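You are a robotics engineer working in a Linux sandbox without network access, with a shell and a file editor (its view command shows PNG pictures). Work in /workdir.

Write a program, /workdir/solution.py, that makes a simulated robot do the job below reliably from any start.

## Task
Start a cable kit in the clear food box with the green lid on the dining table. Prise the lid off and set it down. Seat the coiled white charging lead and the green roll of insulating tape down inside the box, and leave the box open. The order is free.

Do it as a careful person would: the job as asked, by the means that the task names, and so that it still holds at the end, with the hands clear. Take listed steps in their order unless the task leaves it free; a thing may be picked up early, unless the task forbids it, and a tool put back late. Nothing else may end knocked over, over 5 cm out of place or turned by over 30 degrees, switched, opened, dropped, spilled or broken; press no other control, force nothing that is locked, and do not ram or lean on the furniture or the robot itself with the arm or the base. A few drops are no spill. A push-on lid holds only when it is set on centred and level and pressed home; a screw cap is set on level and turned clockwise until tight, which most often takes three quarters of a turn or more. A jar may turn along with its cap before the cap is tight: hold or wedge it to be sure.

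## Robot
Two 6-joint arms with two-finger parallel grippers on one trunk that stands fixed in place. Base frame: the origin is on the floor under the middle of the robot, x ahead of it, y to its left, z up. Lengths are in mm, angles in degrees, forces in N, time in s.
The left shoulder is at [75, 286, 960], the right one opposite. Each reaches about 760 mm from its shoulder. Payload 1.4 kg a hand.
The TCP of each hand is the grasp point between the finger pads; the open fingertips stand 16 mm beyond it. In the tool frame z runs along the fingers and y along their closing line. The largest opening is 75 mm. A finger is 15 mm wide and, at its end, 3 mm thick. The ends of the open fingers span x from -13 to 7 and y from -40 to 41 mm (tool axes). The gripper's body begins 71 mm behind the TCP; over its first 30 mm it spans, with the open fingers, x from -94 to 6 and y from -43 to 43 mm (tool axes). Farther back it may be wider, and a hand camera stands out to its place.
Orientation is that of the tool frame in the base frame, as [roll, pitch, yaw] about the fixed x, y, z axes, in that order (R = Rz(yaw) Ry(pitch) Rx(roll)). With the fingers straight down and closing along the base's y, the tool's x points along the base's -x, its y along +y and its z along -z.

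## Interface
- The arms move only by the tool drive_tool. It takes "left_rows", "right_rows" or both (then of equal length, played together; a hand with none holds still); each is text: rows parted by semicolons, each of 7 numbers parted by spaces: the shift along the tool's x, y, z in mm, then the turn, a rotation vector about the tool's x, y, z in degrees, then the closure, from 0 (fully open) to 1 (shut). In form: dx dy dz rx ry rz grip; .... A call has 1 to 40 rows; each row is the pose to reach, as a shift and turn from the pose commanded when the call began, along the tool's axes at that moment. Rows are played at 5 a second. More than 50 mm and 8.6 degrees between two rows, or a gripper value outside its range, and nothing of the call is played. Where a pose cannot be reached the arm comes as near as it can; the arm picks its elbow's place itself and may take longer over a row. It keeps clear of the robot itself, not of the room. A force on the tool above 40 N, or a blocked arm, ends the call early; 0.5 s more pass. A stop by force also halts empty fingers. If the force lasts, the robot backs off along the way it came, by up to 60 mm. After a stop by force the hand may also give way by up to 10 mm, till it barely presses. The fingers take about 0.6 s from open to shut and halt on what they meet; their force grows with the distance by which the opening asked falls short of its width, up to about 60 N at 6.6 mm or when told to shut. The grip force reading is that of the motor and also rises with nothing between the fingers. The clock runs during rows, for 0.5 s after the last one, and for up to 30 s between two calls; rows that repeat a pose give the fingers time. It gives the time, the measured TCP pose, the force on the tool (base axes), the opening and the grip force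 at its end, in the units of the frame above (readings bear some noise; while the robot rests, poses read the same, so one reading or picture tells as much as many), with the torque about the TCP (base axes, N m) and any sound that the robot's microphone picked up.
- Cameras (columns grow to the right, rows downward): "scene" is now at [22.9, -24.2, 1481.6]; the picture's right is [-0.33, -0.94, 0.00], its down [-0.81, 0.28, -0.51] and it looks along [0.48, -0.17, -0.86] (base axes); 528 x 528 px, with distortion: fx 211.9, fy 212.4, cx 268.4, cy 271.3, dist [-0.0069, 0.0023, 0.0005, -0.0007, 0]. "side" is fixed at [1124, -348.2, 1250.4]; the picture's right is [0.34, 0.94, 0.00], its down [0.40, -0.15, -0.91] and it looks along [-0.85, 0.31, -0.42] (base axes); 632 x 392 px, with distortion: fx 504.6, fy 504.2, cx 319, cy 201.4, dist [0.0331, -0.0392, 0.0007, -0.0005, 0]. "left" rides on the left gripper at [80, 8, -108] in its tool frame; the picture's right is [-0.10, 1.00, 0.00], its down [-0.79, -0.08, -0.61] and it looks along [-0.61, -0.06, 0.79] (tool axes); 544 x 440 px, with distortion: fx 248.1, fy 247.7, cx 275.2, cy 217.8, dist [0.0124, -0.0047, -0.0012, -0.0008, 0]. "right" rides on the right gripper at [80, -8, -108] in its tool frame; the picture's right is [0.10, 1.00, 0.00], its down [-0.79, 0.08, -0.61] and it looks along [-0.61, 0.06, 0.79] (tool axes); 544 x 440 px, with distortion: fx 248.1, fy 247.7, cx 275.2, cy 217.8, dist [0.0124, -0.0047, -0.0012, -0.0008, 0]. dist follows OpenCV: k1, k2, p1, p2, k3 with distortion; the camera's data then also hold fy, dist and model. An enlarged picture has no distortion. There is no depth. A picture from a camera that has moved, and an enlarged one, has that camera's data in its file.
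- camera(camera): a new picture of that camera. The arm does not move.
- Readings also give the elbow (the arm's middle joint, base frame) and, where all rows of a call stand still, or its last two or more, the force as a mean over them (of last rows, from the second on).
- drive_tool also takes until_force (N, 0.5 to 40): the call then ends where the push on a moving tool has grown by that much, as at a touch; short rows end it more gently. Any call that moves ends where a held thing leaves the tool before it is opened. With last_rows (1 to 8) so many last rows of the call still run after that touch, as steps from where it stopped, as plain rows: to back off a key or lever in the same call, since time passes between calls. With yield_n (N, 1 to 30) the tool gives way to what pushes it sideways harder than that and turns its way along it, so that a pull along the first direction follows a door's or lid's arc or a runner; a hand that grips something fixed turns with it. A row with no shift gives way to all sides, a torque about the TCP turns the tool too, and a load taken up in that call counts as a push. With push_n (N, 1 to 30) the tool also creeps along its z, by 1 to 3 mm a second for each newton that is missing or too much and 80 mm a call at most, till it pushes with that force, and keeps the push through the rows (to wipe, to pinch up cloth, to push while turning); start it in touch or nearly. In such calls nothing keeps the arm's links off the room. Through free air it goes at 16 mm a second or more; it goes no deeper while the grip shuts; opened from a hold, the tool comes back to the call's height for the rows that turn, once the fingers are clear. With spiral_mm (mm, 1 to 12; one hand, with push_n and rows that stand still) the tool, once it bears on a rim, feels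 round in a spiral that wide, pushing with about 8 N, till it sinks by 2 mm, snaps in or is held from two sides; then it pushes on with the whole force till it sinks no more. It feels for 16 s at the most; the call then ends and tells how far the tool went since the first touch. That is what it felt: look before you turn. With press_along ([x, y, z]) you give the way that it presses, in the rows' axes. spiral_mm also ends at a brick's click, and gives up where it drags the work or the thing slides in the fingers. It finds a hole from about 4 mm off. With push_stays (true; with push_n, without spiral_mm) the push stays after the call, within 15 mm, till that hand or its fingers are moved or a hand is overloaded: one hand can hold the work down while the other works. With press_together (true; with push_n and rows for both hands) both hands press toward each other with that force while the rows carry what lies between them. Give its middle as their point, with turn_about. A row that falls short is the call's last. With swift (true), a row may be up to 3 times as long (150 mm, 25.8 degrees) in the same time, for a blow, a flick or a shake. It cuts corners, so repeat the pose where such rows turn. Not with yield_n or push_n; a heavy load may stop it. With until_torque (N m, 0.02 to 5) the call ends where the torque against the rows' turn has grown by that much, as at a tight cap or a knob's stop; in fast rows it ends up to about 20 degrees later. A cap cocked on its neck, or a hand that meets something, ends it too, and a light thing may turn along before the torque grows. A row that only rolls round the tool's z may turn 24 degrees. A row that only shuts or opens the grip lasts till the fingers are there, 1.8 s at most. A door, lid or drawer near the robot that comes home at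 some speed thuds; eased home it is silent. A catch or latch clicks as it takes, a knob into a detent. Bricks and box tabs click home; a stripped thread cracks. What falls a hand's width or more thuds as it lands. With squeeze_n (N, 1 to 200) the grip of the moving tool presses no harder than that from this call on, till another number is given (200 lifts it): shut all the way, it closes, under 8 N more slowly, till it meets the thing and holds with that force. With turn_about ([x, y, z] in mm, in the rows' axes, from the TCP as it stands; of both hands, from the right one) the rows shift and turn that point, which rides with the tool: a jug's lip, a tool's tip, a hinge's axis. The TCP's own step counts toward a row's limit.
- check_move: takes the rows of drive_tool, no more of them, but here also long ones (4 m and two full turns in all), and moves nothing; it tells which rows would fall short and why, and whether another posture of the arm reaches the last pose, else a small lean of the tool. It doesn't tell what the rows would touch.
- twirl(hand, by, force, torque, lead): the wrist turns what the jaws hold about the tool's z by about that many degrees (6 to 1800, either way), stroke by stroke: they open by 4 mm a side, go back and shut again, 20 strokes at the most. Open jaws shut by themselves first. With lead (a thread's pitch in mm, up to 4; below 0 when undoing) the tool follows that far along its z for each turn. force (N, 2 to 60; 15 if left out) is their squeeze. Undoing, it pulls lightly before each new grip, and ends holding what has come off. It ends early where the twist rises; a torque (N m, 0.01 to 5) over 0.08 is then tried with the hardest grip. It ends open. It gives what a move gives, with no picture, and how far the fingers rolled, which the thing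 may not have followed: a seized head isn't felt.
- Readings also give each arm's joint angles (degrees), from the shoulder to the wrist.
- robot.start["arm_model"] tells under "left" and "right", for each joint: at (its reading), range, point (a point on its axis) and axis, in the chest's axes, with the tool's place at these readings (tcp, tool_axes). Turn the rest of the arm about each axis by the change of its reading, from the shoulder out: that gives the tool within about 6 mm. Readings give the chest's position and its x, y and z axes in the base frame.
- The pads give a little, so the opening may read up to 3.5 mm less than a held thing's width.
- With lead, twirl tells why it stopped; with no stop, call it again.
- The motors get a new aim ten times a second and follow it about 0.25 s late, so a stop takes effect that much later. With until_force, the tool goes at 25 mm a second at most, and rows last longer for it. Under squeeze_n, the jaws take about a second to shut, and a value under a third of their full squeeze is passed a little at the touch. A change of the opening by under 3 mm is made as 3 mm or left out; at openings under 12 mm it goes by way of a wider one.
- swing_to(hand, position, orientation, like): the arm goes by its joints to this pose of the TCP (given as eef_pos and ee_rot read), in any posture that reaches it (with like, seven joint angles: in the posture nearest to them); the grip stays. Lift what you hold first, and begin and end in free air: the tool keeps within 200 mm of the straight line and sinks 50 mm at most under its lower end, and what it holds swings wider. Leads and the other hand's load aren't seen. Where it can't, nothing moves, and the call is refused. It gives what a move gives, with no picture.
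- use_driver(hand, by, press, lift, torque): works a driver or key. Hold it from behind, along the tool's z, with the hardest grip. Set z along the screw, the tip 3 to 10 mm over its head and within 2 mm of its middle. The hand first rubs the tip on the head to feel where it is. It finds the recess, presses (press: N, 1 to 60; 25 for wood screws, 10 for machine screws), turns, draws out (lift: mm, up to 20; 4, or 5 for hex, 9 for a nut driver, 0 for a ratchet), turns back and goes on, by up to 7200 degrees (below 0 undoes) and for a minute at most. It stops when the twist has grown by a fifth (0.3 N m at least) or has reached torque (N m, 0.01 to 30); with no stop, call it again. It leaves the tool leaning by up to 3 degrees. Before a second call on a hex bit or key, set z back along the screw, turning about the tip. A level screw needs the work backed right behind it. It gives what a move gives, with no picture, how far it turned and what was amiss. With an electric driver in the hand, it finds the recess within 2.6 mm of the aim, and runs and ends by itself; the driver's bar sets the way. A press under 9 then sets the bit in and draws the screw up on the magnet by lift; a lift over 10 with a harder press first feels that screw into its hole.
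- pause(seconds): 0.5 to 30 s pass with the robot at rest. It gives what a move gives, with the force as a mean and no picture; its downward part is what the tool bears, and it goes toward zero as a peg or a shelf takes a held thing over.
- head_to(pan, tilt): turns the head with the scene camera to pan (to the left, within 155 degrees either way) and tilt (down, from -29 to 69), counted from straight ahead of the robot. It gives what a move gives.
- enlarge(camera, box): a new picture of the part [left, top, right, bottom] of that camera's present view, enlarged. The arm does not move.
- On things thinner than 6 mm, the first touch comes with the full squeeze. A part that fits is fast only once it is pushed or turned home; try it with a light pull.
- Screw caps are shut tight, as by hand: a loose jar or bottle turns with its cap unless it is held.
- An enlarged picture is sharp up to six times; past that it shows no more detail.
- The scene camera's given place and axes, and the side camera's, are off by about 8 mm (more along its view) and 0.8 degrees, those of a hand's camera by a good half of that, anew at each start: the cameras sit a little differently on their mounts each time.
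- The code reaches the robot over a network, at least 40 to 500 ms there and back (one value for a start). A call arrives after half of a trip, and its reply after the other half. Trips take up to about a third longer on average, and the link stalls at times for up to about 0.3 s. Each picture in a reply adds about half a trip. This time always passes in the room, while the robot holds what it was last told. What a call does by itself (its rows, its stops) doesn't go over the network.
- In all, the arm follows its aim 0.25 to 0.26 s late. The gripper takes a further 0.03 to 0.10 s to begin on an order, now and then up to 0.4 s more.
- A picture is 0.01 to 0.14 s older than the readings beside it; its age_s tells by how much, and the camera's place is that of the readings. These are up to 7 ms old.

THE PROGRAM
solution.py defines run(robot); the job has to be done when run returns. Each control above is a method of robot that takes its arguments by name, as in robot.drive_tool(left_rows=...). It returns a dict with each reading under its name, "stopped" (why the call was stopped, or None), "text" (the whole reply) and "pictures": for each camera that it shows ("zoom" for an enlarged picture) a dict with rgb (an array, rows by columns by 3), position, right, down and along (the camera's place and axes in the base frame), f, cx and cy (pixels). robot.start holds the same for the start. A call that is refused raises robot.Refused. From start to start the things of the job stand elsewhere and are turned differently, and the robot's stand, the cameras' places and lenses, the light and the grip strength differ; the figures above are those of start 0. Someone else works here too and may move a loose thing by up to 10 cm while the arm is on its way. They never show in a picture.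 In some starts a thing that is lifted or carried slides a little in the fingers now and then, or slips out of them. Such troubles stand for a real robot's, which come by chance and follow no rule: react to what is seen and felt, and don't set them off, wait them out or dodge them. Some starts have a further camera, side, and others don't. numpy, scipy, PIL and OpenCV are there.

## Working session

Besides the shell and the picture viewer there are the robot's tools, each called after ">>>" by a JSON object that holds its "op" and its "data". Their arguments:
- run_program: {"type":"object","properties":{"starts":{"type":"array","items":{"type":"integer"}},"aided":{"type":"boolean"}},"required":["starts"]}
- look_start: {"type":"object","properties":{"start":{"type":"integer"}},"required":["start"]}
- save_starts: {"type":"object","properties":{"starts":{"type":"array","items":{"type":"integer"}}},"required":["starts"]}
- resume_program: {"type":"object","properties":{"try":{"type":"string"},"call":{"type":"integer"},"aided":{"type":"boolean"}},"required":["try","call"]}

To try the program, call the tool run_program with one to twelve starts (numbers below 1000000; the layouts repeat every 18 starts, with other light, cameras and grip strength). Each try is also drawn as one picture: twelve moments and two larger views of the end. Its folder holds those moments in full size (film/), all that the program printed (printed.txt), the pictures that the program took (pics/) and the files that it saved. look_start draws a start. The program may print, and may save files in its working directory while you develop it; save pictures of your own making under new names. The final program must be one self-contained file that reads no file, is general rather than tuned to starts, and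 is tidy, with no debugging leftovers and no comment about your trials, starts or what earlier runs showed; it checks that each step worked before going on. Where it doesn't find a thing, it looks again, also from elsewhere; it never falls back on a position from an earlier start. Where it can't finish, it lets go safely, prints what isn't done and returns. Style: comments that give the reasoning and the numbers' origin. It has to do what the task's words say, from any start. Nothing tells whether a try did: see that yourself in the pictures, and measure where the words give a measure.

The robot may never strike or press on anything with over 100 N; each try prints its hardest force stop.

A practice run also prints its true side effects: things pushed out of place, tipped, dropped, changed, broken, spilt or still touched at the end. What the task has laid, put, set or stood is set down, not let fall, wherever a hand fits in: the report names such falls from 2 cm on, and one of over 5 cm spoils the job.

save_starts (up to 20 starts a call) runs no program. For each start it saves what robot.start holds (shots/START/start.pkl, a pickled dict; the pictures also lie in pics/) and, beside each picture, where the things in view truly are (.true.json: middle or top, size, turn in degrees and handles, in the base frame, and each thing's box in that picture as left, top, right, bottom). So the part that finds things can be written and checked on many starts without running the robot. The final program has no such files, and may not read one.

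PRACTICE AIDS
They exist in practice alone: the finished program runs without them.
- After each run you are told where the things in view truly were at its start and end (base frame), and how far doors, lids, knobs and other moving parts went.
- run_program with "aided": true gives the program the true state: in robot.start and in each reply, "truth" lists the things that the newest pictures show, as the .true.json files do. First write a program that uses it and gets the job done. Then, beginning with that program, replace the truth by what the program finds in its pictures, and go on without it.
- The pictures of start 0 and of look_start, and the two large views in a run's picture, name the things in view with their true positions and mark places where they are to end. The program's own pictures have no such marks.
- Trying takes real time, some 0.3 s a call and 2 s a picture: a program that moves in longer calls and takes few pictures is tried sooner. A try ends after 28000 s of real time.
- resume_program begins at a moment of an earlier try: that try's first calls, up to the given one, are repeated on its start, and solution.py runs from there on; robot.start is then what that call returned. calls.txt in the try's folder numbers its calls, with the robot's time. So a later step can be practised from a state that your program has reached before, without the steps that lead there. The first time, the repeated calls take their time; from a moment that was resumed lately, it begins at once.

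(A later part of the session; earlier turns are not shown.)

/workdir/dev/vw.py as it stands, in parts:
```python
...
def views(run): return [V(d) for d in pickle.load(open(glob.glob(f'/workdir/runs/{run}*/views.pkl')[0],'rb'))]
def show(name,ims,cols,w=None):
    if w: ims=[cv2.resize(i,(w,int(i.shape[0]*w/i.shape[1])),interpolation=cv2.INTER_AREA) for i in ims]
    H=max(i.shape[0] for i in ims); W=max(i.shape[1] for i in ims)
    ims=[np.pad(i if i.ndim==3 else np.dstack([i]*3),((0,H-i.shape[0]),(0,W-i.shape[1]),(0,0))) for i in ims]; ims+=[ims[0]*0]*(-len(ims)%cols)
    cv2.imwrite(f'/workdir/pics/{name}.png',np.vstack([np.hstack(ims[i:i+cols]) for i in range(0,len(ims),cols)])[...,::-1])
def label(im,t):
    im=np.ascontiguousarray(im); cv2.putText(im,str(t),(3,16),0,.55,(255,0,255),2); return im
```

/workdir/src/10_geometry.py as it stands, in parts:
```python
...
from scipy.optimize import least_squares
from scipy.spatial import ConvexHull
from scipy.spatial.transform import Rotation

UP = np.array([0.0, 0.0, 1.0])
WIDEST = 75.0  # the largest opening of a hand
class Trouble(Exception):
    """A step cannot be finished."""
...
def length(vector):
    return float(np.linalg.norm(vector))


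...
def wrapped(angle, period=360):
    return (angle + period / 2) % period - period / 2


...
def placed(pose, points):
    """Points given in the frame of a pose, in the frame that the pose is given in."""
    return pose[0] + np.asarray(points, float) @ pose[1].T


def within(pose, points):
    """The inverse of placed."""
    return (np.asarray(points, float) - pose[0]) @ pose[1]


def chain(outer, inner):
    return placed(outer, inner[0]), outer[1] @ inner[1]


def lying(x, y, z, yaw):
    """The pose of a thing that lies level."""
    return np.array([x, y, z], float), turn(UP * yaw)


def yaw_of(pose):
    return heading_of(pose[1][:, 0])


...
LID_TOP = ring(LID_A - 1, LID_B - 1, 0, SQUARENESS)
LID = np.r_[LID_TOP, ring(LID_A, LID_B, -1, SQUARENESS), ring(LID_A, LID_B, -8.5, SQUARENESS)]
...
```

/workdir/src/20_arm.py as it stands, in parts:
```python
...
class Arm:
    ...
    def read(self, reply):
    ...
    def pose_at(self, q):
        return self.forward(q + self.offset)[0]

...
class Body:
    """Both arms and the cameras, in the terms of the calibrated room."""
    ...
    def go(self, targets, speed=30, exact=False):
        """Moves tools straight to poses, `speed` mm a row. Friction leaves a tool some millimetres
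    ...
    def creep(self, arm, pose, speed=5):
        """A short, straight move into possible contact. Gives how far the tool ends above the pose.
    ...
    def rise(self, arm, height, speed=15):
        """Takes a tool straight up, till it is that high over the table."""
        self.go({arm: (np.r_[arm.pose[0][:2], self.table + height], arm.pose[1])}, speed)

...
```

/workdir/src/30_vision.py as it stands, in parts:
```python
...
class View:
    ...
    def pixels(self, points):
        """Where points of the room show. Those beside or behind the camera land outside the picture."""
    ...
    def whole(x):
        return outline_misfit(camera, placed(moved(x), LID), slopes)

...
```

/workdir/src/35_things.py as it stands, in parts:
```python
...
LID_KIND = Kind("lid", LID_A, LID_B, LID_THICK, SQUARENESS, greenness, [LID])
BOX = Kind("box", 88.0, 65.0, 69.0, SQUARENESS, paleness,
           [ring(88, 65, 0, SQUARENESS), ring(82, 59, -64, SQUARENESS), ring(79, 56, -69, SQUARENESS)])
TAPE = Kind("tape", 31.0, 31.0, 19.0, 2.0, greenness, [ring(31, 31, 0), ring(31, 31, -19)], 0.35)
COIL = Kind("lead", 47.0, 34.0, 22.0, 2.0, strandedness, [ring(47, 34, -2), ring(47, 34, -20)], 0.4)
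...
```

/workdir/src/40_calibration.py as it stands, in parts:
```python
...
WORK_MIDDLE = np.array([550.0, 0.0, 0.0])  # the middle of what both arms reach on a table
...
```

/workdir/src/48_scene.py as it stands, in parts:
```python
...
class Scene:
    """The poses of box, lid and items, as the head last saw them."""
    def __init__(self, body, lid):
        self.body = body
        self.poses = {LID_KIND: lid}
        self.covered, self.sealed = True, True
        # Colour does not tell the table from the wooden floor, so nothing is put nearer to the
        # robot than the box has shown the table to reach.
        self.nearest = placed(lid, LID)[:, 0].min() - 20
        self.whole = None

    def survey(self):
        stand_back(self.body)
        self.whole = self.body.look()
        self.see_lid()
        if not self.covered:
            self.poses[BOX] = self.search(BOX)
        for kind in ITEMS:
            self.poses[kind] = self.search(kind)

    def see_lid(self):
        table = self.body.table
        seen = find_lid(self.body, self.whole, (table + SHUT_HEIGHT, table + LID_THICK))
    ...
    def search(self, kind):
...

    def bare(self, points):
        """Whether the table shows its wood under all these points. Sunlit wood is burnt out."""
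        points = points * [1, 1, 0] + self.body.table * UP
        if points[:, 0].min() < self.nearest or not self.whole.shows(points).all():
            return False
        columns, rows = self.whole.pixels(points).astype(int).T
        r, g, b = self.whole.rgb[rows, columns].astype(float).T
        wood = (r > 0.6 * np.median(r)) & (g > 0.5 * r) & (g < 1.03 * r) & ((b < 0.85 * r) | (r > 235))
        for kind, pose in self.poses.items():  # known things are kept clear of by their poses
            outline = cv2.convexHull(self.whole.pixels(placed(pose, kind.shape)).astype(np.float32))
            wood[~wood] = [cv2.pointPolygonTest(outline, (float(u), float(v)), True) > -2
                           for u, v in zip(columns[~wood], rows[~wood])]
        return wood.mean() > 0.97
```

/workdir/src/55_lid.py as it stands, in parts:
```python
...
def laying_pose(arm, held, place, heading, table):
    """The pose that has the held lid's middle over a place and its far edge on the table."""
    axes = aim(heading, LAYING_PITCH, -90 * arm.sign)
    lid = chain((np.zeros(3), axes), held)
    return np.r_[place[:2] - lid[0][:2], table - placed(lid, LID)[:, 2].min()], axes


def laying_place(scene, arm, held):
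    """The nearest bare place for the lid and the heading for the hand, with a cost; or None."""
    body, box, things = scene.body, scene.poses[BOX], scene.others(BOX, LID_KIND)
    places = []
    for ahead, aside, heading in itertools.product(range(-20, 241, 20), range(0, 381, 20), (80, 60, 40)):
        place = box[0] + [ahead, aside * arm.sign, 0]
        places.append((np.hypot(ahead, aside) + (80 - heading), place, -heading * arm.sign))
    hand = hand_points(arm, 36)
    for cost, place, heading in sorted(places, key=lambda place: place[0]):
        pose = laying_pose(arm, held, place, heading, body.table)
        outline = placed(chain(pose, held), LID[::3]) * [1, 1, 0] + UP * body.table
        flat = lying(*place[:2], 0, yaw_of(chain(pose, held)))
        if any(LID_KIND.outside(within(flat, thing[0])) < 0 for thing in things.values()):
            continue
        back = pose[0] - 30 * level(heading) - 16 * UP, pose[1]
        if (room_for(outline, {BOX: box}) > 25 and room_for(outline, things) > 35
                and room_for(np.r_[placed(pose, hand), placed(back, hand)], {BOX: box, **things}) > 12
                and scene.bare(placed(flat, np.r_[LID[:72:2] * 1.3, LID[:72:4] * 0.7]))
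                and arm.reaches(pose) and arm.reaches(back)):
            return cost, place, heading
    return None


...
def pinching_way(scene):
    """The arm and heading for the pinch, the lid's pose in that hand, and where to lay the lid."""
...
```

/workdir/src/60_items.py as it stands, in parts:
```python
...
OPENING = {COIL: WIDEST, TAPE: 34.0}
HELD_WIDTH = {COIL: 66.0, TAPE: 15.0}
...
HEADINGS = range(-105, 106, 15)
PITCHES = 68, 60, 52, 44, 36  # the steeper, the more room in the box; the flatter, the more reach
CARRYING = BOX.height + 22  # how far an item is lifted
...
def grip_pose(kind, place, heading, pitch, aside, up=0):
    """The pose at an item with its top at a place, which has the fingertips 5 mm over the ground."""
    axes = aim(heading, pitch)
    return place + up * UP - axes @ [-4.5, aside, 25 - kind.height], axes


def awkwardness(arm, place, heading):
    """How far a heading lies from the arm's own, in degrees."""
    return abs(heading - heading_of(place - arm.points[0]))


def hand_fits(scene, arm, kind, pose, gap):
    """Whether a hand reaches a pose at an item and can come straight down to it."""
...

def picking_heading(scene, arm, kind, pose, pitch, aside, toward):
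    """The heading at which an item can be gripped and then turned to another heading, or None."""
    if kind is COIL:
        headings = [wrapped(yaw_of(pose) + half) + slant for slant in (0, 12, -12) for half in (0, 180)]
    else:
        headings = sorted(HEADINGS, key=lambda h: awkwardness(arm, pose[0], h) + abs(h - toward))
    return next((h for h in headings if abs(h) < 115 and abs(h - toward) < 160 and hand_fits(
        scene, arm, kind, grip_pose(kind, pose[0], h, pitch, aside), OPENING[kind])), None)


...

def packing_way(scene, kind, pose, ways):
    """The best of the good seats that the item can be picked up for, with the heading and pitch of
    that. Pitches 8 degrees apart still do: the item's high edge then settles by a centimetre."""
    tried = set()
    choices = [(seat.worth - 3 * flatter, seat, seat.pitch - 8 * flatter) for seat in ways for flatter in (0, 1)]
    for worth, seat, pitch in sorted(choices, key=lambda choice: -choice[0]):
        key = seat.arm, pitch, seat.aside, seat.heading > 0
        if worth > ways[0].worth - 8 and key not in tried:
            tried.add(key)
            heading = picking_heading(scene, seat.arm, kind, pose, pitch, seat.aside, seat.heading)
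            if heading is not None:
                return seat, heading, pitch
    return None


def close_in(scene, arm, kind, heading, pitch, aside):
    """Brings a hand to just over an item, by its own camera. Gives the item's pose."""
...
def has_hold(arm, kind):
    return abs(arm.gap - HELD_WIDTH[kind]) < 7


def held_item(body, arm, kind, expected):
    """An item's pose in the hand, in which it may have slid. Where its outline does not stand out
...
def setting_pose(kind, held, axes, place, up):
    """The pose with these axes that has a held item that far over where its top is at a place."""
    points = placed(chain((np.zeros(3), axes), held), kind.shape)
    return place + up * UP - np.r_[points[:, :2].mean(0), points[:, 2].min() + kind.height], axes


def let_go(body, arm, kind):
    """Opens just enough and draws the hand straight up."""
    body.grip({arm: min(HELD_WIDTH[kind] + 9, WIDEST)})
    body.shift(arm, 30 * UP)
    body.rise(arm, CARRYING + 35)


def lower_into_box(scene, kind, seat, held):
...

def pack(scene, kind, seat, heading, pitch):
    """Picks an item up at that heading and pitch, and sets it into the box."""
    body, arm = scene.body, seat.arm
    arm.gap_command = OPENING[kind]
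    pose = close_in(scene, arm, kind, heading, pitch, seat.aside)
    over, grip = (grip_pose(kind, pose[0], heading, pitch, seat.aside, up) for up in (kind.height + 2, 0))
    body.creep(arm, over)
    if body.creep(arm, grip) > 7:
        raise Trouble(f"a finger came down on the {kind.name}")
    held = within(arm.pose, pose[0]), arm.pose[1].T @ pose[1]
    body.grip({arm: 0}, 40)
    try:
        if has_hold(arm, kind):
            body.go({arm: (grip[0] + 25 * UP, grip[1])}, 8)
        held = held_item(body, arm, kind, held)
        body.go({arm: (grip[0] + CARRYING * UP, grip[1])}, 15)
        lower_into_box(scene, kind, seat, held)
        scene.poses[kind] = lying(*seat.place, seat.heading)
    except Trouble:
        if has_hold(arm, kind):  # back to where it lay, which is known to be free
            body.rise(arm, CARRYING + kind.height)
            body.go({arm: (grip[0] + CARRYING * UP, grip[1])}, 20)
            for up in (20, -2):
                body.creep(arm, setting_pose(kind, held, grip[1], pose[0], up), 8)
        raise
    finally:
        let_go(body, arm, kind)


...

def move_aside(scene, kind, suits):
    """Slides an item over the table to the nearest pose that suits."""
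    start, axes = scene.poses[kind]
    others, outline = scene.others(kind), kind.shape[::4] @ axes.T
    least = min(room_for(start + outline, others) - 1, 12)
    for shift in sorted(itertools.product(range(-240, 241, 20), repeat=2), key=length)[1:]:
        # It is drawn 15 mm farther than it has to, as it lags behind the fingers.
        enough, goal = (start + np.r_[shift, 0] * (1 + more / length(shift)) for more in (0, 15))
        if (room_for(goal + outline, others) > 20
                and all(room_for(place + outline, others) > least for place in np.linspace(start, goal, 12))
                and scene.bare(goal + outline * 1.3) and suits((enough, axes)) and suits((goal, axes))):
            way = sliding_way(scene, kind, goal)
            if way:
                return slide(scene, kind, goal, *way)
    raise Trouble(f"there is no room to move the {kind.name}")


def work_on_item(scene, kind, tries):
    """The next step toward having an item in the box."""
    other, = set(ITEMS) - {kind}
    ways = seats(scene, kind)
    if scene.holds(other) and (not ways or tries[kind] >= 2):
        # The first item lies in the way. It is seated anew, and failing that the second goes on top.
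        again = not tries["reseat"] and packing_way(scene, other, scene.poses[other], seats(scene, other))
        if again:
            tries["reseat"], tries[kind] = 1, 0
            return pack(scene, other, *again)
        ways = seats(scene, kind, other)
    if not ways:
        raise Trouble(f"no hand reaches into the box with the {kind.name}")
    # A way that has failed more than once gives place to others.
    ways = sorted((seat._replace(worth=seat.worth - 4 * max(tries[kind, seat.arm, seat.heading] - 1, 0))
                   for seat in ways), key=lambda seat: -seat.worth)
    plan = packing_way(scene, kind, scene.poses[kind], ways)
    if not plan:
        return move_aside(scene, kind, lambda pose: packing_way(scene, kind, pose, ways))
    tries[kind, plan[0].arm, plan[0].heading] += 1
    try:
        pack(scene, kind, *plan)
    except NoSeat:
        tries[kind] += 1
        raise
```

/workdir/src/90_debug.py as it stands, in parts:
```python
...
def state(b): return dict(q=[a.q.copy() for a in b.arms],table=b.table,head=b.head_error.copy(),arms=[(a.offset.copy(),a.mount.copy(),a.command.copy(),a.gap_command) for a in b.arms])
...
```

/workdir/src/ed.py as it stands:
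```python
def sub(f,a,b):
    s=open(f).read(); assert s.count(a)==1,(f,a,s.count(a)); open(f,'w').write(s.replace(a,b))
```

View /workdir/pics/t.png

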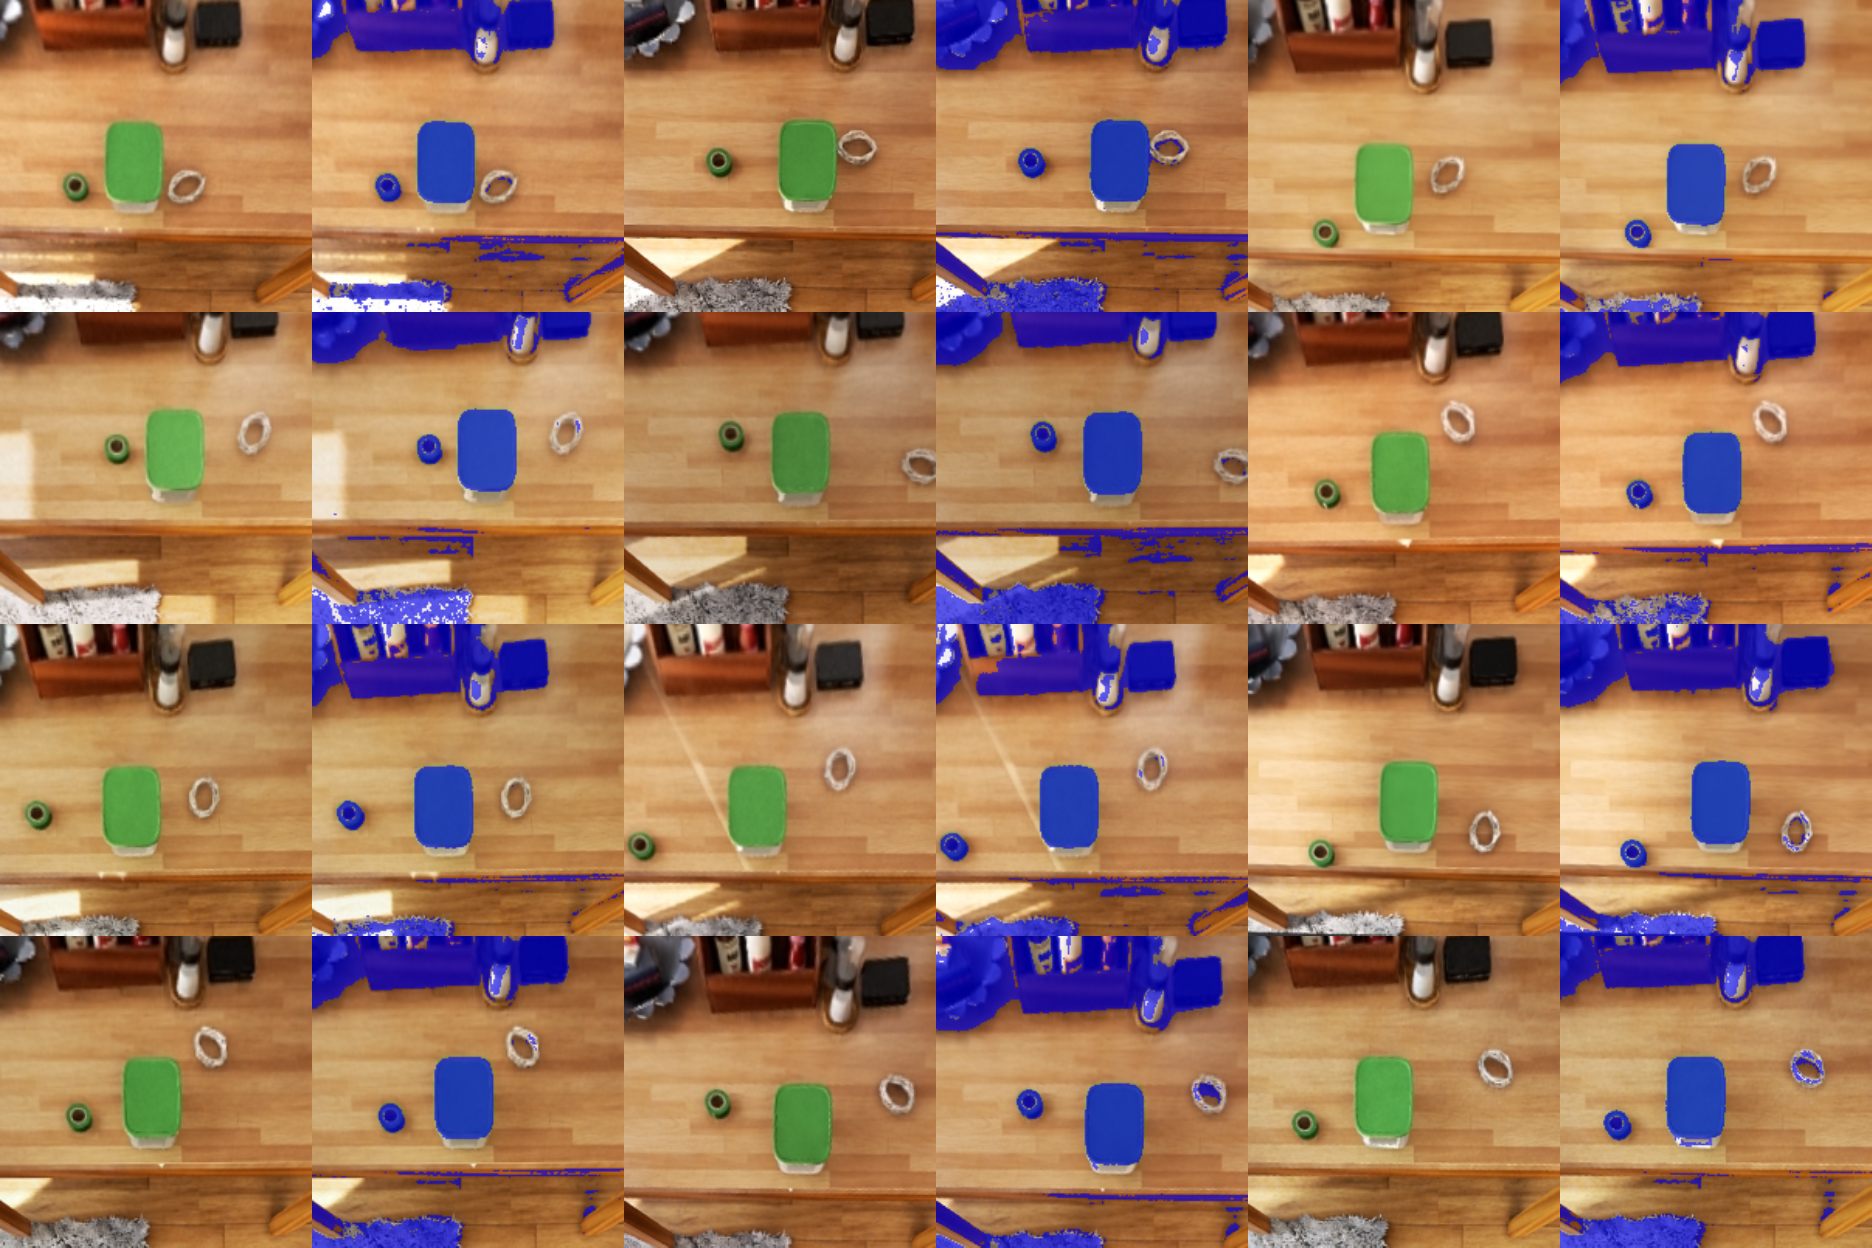

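```bash
cd /workdir/src; python3 - <<'E'
from ed import sub
sub('10_geometry.py','from scipy.spatial import ConvexHull\n','from scipy.spatial import ConvexHull, KDTree\n')
s=open('48_scene.py').read()
a=s.index('    def bare(')
s=s[:a]+'''    def find_clutter(self):
        """The places on the table that show neither wood nor a known thing, ready for queries."""
        view, middle = self.whole, WORK_MIDDLE + self.body.table * UP
        r, g, b = view.rgb.astype(np.float32).transpose(2, 0, 1)
        usual = np.median(view.plan(r, middle, 200, 10)[0])
        # The wood runs from tan to reddish, and is burnt out where the sun falls on it.
        free = ((r > 0.6 * usual) & (g > 0.5 * r) & (g < 1.03 * r) & ((b < 0.85 * r) | (r > 235))).astype(np.uint8)
        for kind, pose in self.poses.items():  # with their shadows
            outline = cv2.convexHull(view.pixels(placed(pose, kind.shape)).round().astype(np.int32))
            cv2.polylines(cv2.fillConvexPoly(free, outline, 1), [outline], True, 1, 7)
        free, points, shown = view.plan(cv2.medianBlur(free, 3), middle, 520, 5)
        return KDTree(points[((free == 0) | ~shown) & (points[..., 0] > self.nearest)][:, :2])

    def bare(self, points):
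        """Whether points lie over bare table. The margin allows for wooden rims, which do not show."""
        return points[:, 0].min() > self.nearest and self.clutter.query(points[:, :2])[0].min() > 42


'''
s=s.replace('''        self.whole = None
''','''        self.whole = self.clutter = None
''').replace('''            self.poses[kind] = self.search(kind)

    def see_lid''','''            self.poses[kind] = self.search(kind)
        self.clutter = self.find_clutter()

    def see_lid''')
open('48_scene.py','w').write(s)
sub('55_lid.py','scene.bare(placed(flat, np.r_[LID[:72:2] * 1.3, LID[:72:4] * 0.7]))','scene.bare(placed(flat, np.r_[LID_TOP, LID_TOP / 3]))')
s=open('60_items.py').read()
a=s.index('def pack('); b=s.index('def move_aside(')
s=s[:a]+'''def pick(scene, arm, kind, heading, pitch, aside):
    """Shuts a hand on an item. Gives the item's pose in the room and in the hand."""
    body = scene.body
    arm.gap_command = OPENING[kind]
    pose = close_in(scene, arm, kind, heading, pitch, aside)
    over, grip = (grip_pose(kind, pose[0], heading, pitch, aside, up) for up in (kind.height + 2, 0))
    body.creep(arm, over)
    if body.creep(arm, grip) > 7:
        raise Trouble(f"a finger came down on the {kind.name}")
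    held = within(arm.pose, pose[0]), arm.pose[1].T @ pose[1]
    body.grip({arm: 0}, 40)  # firm for things this light, and gentle on the lead
    return pose, held


def pack(scene, kind, seat, heading, pitch):
    """Picks an item up at that heading and pitch, and sets it into the box."""
    body, arm = scene.body, seat.arm
    pose, held = pick(scene, arm, kind, heading, pitch, seat.aside)
    lifted, high = (grip_pose(kind, pose[0], heading, pitch, seat.aside, up) for up in (25, CARRYING))
    try:
        if has_hold(arm, kind):
            body.go({arm: lifted}, 8)
        held = held_item(body, arm, kind, held)
        body.go({arm: high}, 15)
        lower_into_box(scene, kind, seat, held)
        scene.poses[kind] = lying(*seat.place, seat.heading)
    except Trouble:
        if has_hold(arm, kind):  # back to where it lay, which is known to be free
            body.rise(arm, CARRYING + kind.height)
            body.go({arm: high}, 20)
            for up in (20, -2):
                body.creep(arm, setting_pose(kind, held, high[1], pose[0], up), 8)
        raise
    finally:
        let_go(body, arm, HELD_WIDTH[kind] + 9)


def sliding_way(scene, kind, goal):
    """The arm, heading, pitch and opening with which an item can be drawn to a place, or None.
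    Shut fingers catch in the tape's hole. The lead is gripped, or, where it lies too close to
    something for that, dragged by the pads' ends, which bear on it only if they stand steep."""
    pose, arms = scene.poses[kind], scene.body.arms
    ways = list(itertools.product(arms, HEADINGS, PITCHES if kind is TAPE else PITCHES[:2], [0]))
    if kind is COIL:
        ways += itertools.product(arms, gripping_headings(pose), PITCHES, [WIDEST])

    def cost(way):
        arm, heading, pitch, gap = way
        return awkwardness(arm, pose[0], heading) + abs(pitch - 64) + length(pose[0] - arm.points[0]) / 4 - gap

    for arm, heading, pitch, gap in sorted(ways, key=cost):
        if all(hand_fits(scene, arm, kind, grip_pose(kind, place, heading, pitch, 0), gap)
               for place in np.linspace(pose[0], goal, 4)):
            return arm, heading, pitch, gap
    return None


def slide(scene, kind, goal, arm, heading, pitch, gap):
    """Draws an item over the table to a place."""
    body = scene.body
    arm.gap_command = gap
    if gap:
        start = pick(scene, arm, kind, heading, pitch, 0)[0][0]
    else:
        start = close_in(scene, arm, kind, heading, pitch, 0)[0]
        body.creep(arm, grip_pose(kind, start, heading, pitch, 0, kind.height - 13))
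    shift = (goal - start) * [1, 1, 0]
    bearing, axes = arm.pose_at(arm.command)  # the command's lead keeps the fingers down
    try:
        body.go({arm: (bearing + shift, axes)}, 8)
        if gap:
            body.creep(arm, grip_pose(kind, start + shift, heading, pitch, 0, -2))
        scene.poses[kind] = goal, scene.poses[kind][1]
    finally:
        let_go(body, arm, gap)


'''+s[b:]
open('60_items.py','w').write(s)
sub('60_items.py','''def let_go(body, arm, kind):
    """Opens just enough and draws the hand straight up."""
    body.grip({arm: min(HELD_WIDTH[kind] + 9, WIDEST)})
''','''def let_go(body, arm, gap):
    """Opens a hand that far and draws it straight up."""
    body.grip({arm: gap})
''')
sub('60_items.py','''def picking_heading(scene, arm, kind, pose, pitch, aside, toward):
    """The heading at which an item can be gripped and then turned to another heading, or None."""
    if kind is COIL:
        headings = [wrapped(yaw_of(pose) + half) + slant for slant in (0, 12, -12) for half in (0, 180)]
    else:
        headings = sorted(HEADINGS, key=lambda h: awkwardness(arm, pose[0], h) + abs(h - toward))
    return next((h for h in headings if abs(h) < 115 and abs(h - toward) < 160 and hand_fits(
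''','''def gripping_headings(coil):
    """The headings at which the open fingers straddle the lead, the squarest first."""
    headings = [wrapped(yaw_of(coil) + half) + slant for slant in (0, 12, -12) for half in (0, 180)]
    return [heading for heading in headings if abs(heading) < 115]


def picking_heading(scene, arm, kind, pose, pitch, aside, toward):
    """The heading at which an item can be gripped and then turned to another heading, or None."""
    if kind is COIL:
        headings = gripping_headings(pose)
    else:
        headings = sorted(HEADINGS, key=lambda h: awkwardness(arm, pose[0], h) + abs(h - toward))
    return next((h for h in headings if abs(h - toward) < 160 and hand_fits(
''')
sub('60_items.py','scene.bare(goal + outline * 1.3)','scene.bare(goal + outline)')
sub('60_items.py','''def packing_way(scene, kind, pose, ways):
    """The best of the good seats that''','''def packing_way(scene, kind, pose, ways, slack=8):
    """The best of the good seats that''')
sub('60_items.py','if worth > ways[0].worth - 8 and key','if worth > ways[0].worth - slack and key')
sub('60_items.py','''    plan = packing_way(scene, kind, scene.poses[kind], ways)
    if not plan:
        return move_aside(scene, kind, lambda pose: packing_way(scene, kind, pose, ways))
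''','''    slack = 8 + 3 * tries[kind, "slide"]  # where sliding the item has not helped, a poorer seat will do
    plan = packing_way(scene, kind, scene.poses[kind], ways, slack)
    if not plan:
        tries[kind, "slide"] += 1
        return move_aside(scene, kind, lambda pose: packing_way(scene, kind, pose, ways, slack))
''')
E
cat > ../dev/p1.py <<'E'
exec(open('/workdir/dev/r11.py').read().split("if __name__")[0])
import os
def load(run,pick):
    st0,snaps=pickle.load(open(f'/workdir/runs/{run}/state.pkl','rb'))
    class R: start=st0
    scs=pickle.load(open(f'/workdir/runs/{run}/scenes.pkl','rb'))[0]; n=pick(scs); st=scs[n]
    body=Body(R); s=snaps[n]; body.table=s['table']
    for a,(o,m,c,g) in zip(body.arms,s['arms']): a.offset,a.mount,a.command,a.gap_command=o,m,c,g
    sc=Scene(body,st['poses']['lid']); sc.poses={k:st['poses'][k.name] for k in (LID_KIND,BOX,COIL,TAPE)}; sc.sealed,sc.covered,sc.nearest=st['sealed'],st['covered'],st['nearest']
    sc.whole=[v for v in views(run) if v.tag=='survey' and v.n<=n][-1]; sc.clutter=sc.find_clutter()
    return sc
if __name__=='__main__':
  ims=[]
  for d in sorted(glob.glob('/workdir/runs/06[147]*'))+['/056_start0']:
    run=os.path.basename(d); sc=load(run,lambda scs:min(n for n,s in scs.items() if not s['sealed']))
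    t=time.time(); box=sc.poses[BOX][0]
    try: arm,h,held,(place,lh)=pinching_way(sc)
    except Trouble as e: print(run,e); continue
    print(run,box[:2].round(),arm.side,h,(place-box)[:2],lh,'%.1fs'%(time.time()-t))
    col,pts,_=sc.whole.plan(sc.whole.rgb,np.array([600,0,sc.body.table]),400,3.); col=col.copy()
    px=lambda p:((p[:,:2]-[200,-400])/3).round().astype(np.int32)
    for u,v in px(sc.clutter.data):
        if 0<=u<267 and 0<=v<267: col[v,u]=(0,0,255)
    pose=laying_pose(arm,held,place,lh,sc.body.table); cv2.polylines(col,[px(placed(chain(pose,held),LID_TOP))],True,(255,0,0),1)
    ims.append(label(np.ascontiguousarray(col.transpose(1,0,2)[::-1,::-1]),run[9:]))
  show('t',ims,7)
E
cd ../dev; python3 p1.py
```

```text
061_start17 [533.   7.] right 90 [   0. -200.] 60 0.4s
061_start37 [536.  -4.] left 90 [180. 120.] -60 0.7s
061_start38 [470. -58.] left 90 [  0. 320.] -60 1.0s
061_start39 [526. -50.] left 90 [200. 100.] -40 0.7s
061_start40 [533.  49.] left 78 [140. 160.] -60 0.8s
061_start42 [525.  58.] left 86 [120. 180.] -60 0.4s
064_start43 [489.  57.] left 90 [180. 120.] -60 0.4s
064_start44 [483. -46.] left 90 [180. 120.] -60 0.3s
064_start45 [482.  53.] left 90 [ 60. 200.] -60 0.6s
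064_start46 [534.   2.] right 90 [ 100. -180.] 60 0.4s
064_start47 [502. -10.] left 90 [ 80. 200.] -60 0.9s
064_start48 [542. -51.] right 90 [ 140. -180.] 60 0.5s
067_start41 [534.  51.] right 90 [ 160. -160.] 60 0.6s
067_start49 [533. -68.] left 90 [180. 120.] -60 0.5s
067_start50 [477.  47.] left 86 [ 80. 180.] -60 0.5s
067_start51 [588. -48.] left 90 [  0. 280.] -60 0.5s
067_start52 [584. -52.] left 90 [  0. 280.] -60 0.8s
067_start53 [542.   7.] right 86 [ -20. -160.] 80 0.4s
056_start0 [541. -48.] left 90 [180. 120.] -60 0.7s
```

View /workdir/pics/t.png

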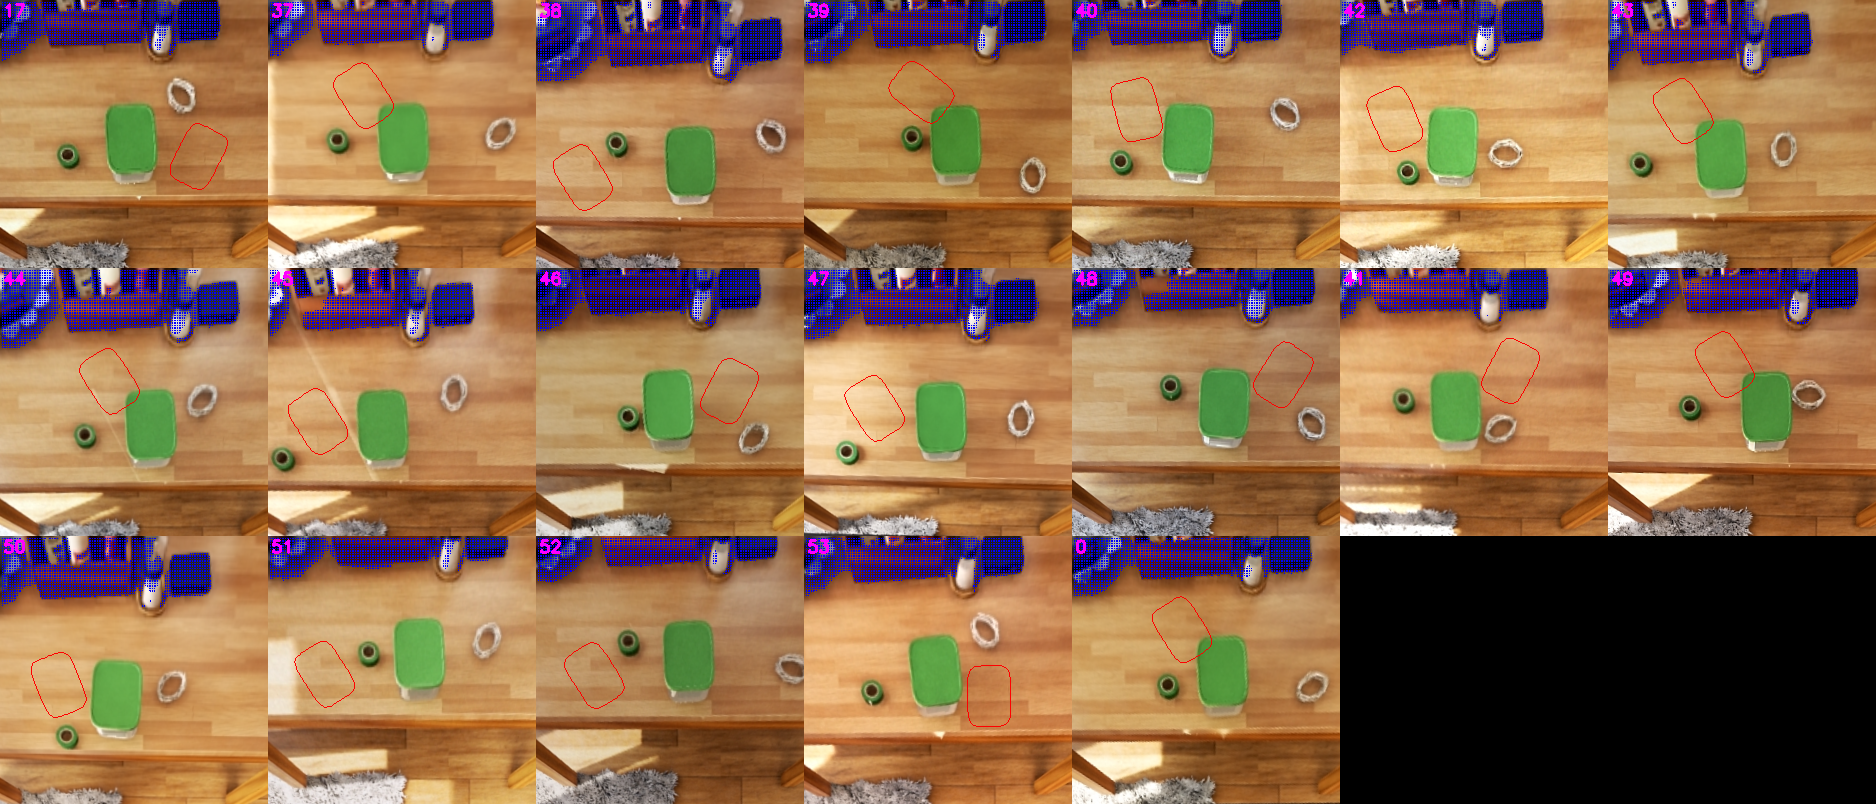

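```bash
cd /workdir/src; ls -la; wc -l *.py; cat b.sh; cat x20.py
```

```text
total 220
drwxr-xr-x  2 agent agent  4096 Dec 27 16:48 .
drwxr-xr-x 10 agent agent  4096 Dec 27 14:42 ..
-rw-r--r--  1 agent agent  3136 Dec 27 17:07 10_geometry.py
-rw-r--r--  1 agent agent 11995 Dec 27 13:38 20_arm.py
-rw-r--r--  1 agent agent  9794 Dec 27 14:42 30_vision.py
-rw-r--r--  1 agent agent  7775 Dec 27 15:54 35_things.py
-rw-r--r--  1 agent agent  7421 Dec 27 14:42 40_calibration.py
-rw-r--r--  1 agent agent  1823 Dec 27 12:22 45_room.py
-rw-r--r--  1 agent agent  5915 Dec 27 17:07 48_scene.py
-rw-r--r--  1 agent agent  6181 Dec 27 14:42 50_prise.py
-rw-r--r--  1 agent agent  6231 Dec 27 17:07 55_lid.py
-rw-r--r--  1 agent agent 14996 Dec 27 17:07 60_items.py
-rw-r--r--  1 agent agent  2793 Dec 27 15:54 70_run.py
-rw-r--r--  1 agent agent  5773 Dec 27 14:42 90_debug.py
-rwxr-xr-x  1 agent agent   255 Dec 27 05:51 b.sh
-rw-r--r--  1 agent agent   111 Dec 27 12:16 ed.py
-rw-r--r--  1 agent agent   405 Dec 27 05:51 x1.py
-rw-r--r--  1 agent agent  1611 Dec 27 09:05 x10.py
-rw-r--r--  1 agent agent  1075 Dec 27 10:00 x11.py
-rw-r--r--  1 agent agent   636 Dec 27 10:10 x12.py
-rw-r--r--  1 agent agent   862 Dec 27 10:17 x13.py
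-rw-r--r--  1 agent agent  1537 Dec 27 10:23 x14.py
-rw-r--r--  1 agent agent  1278 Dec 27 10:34 x15.py
-rw-r--r--  1 agent agent  3140 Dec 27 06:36 x2.py
-rw-r--r--  1 agent agent  2011 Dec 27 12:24 x20.py
-rw-r--r--  1 agent agent  2327 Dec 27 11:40 x21.py
-rw-r--r--  1 agent agent  1227 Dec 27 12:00 x22.py
-rw-r--r--  1 agent agent   379 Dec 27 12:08 x23.py
-rw-r--r--  1 agent agent   807 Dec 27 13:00 x24.py
-rw-r--r--  1 agent agent  1527 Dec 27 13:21 x25.py
-rw-r--r--  1 agent agent  1495 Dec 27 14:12 x26.py
-rw-r--r--  1 agent agent  1322 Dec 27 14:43 x27.py
-rw-r--r--  1 agent agent   713 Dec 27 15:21 x28.py
-rw-r--r--  1 agent agent   874 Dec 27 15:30 x29.py
-rw-r--r--  1 agent agent  1909 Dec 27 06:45 x3.py
-rw-r--r--  1 agent agent   697 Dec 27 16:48 x30.py
-rw-r--r--  1 agent agent  3129 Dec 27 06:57 x4.py
-rw-r--r--  1 agent agent  1252 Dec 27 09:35 x5.py
-rw-r--r--  1 agent agent   524 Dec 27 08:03 x6.py
-rw-r--r--  1 agent agent  2327 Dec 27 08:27 x7.py
-rw-r--r--  1 agent agent   921 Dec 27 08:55 x8.py
-rw-r--r--  1 agent agent   833 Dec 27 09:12 x9.py
   111 10_geometry.py
   238 20_arm.py
   193 30_vision.py
   135 35_things.py
   144 40_calibration.py
    40 45_room.py
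   113 48_scene.py
   125 50_prise.py
   122 55_lid.py
   296 60_items.py
    70 70_run.py
    86 90_debug.py
     2 ed.py
    12 x1.py
    24 x10.py
    13 x11.py
    14 x12.py
    15 x13.py
    23 x14.py
    22 x15.py
    41 x2.py
    33 x20.py
    38 x21.py
    19 x22.py
     5 x23.py
    15 x24.py
    27 x25.py
    24 x26.py
    27 x27.py
    14 x28.py
    15 x29.py
    28 x3.py
    15 x30.py
    41 x4.py
    24 x5.py
    12 x6.py
    31 x7.py
    18 x8.py
    19 x9.py
  2244 total
#!/bin/bash
# b.sh [experiment]: with an argument, adds the debug layer and that experiment
cd /workdir/src; if [ -z "$1" ]; then cat [1-8]*.py > ../solution.py; else cat [1-8]*.py 90_debug.py $1 > ../solution.py; fi; python3 -m py_compile ../solution.py
# full job with tracing
def traced(name,fmt=None):
    f=globals()[name]
    def g(*a,**k):
        t=time.process_time(); s=Dbg.n
        show=lambda x: x.side if isinstance(x,Arm) else x.name if isinstance(x,Kind) else '('+' '.join(map(show,x))+')' if isinstance(x,tuple) else str(x.round()) if isinstance(x,np.ndarray) and x.ndim==1 else f'{x:.0f}' if isinstance(x,(float,int,np.floating,np.integer)) else ''
        print(f'>> [{s}]',name,*map(show,a)); r=f(*a,**k); print(f'<< [{Dbg.n}]',name,show(r),tr()); return r
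    globals()[name]=g
for n in ('prise','take_lid_off','pack','slide'): traced(n)
_survey=Scene.survey
def survey(self):
    Dbg.scene=self; _survey(self); Dbg.scenes[Dbg.n]=dict(poses={k.name:p for k,p in self.poses.items()},covered=self.covered,sealed=self.sealed,nearest=self.nearest)
    print(f'[{Dbg.n}] SEEN',' '.join(f'{k.name} {p[0].round().astype(int)} {wrapped(yaw_of(p),180):.0f}' for k,p in self.poses.items()))
Scene.survey=survey; Dbg.scenes={}
_fe=fit_edges
def fit_edges(view,kind,guess,spread,reach=10):
    p,s=_fe(view,kind,guess,spread,reach); Dbg.fits.append((view.n,kind.name,guess,p,s))
    if s<0.55: print(f'   fit {view.n} {kind.name} {s:.2f}',p[0]-guess[0])
    return p,s
Dbg.fits=[]
_run=run; _Body=Body; _cm=calibrate_mounts; _cal=calibrate; _Scene=Scene
RESUME=None
def run(robot):
    global Body,calibrate_mounts,calibrate,Scene
    body=begin(robot,RESUME); Dbg.verbose=None
    Body=lambda r: body
    if RESUME:
        scenes=pickle.load(open(f'/workdir/runs/{RESUME[0]}/scenes.pkl','rb'))[0]; Dbg.scenes={k:v for k,v in scenes.items() if k<=RESUME[1]}; st=scenes[min(k for k in scenes if k>=RESUME[1])]
        calibrate=lambda b:st['poses']['lid']
        def Scene(b,l):
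            s=_Scene(b,l); s.poses={k:st['poses'][k.name] for k in (LID_KIND,BOX,COIL,TAPE)}; s.covered,s.sealed,s.nearest=st['covered'],st['sealed'],st['nearest']; return s
    try: _run(robot)
    finally: finish(); pickle.dump((Dbg.scenes,Dbg.fits),open('scenes.pkl','wb'))
```

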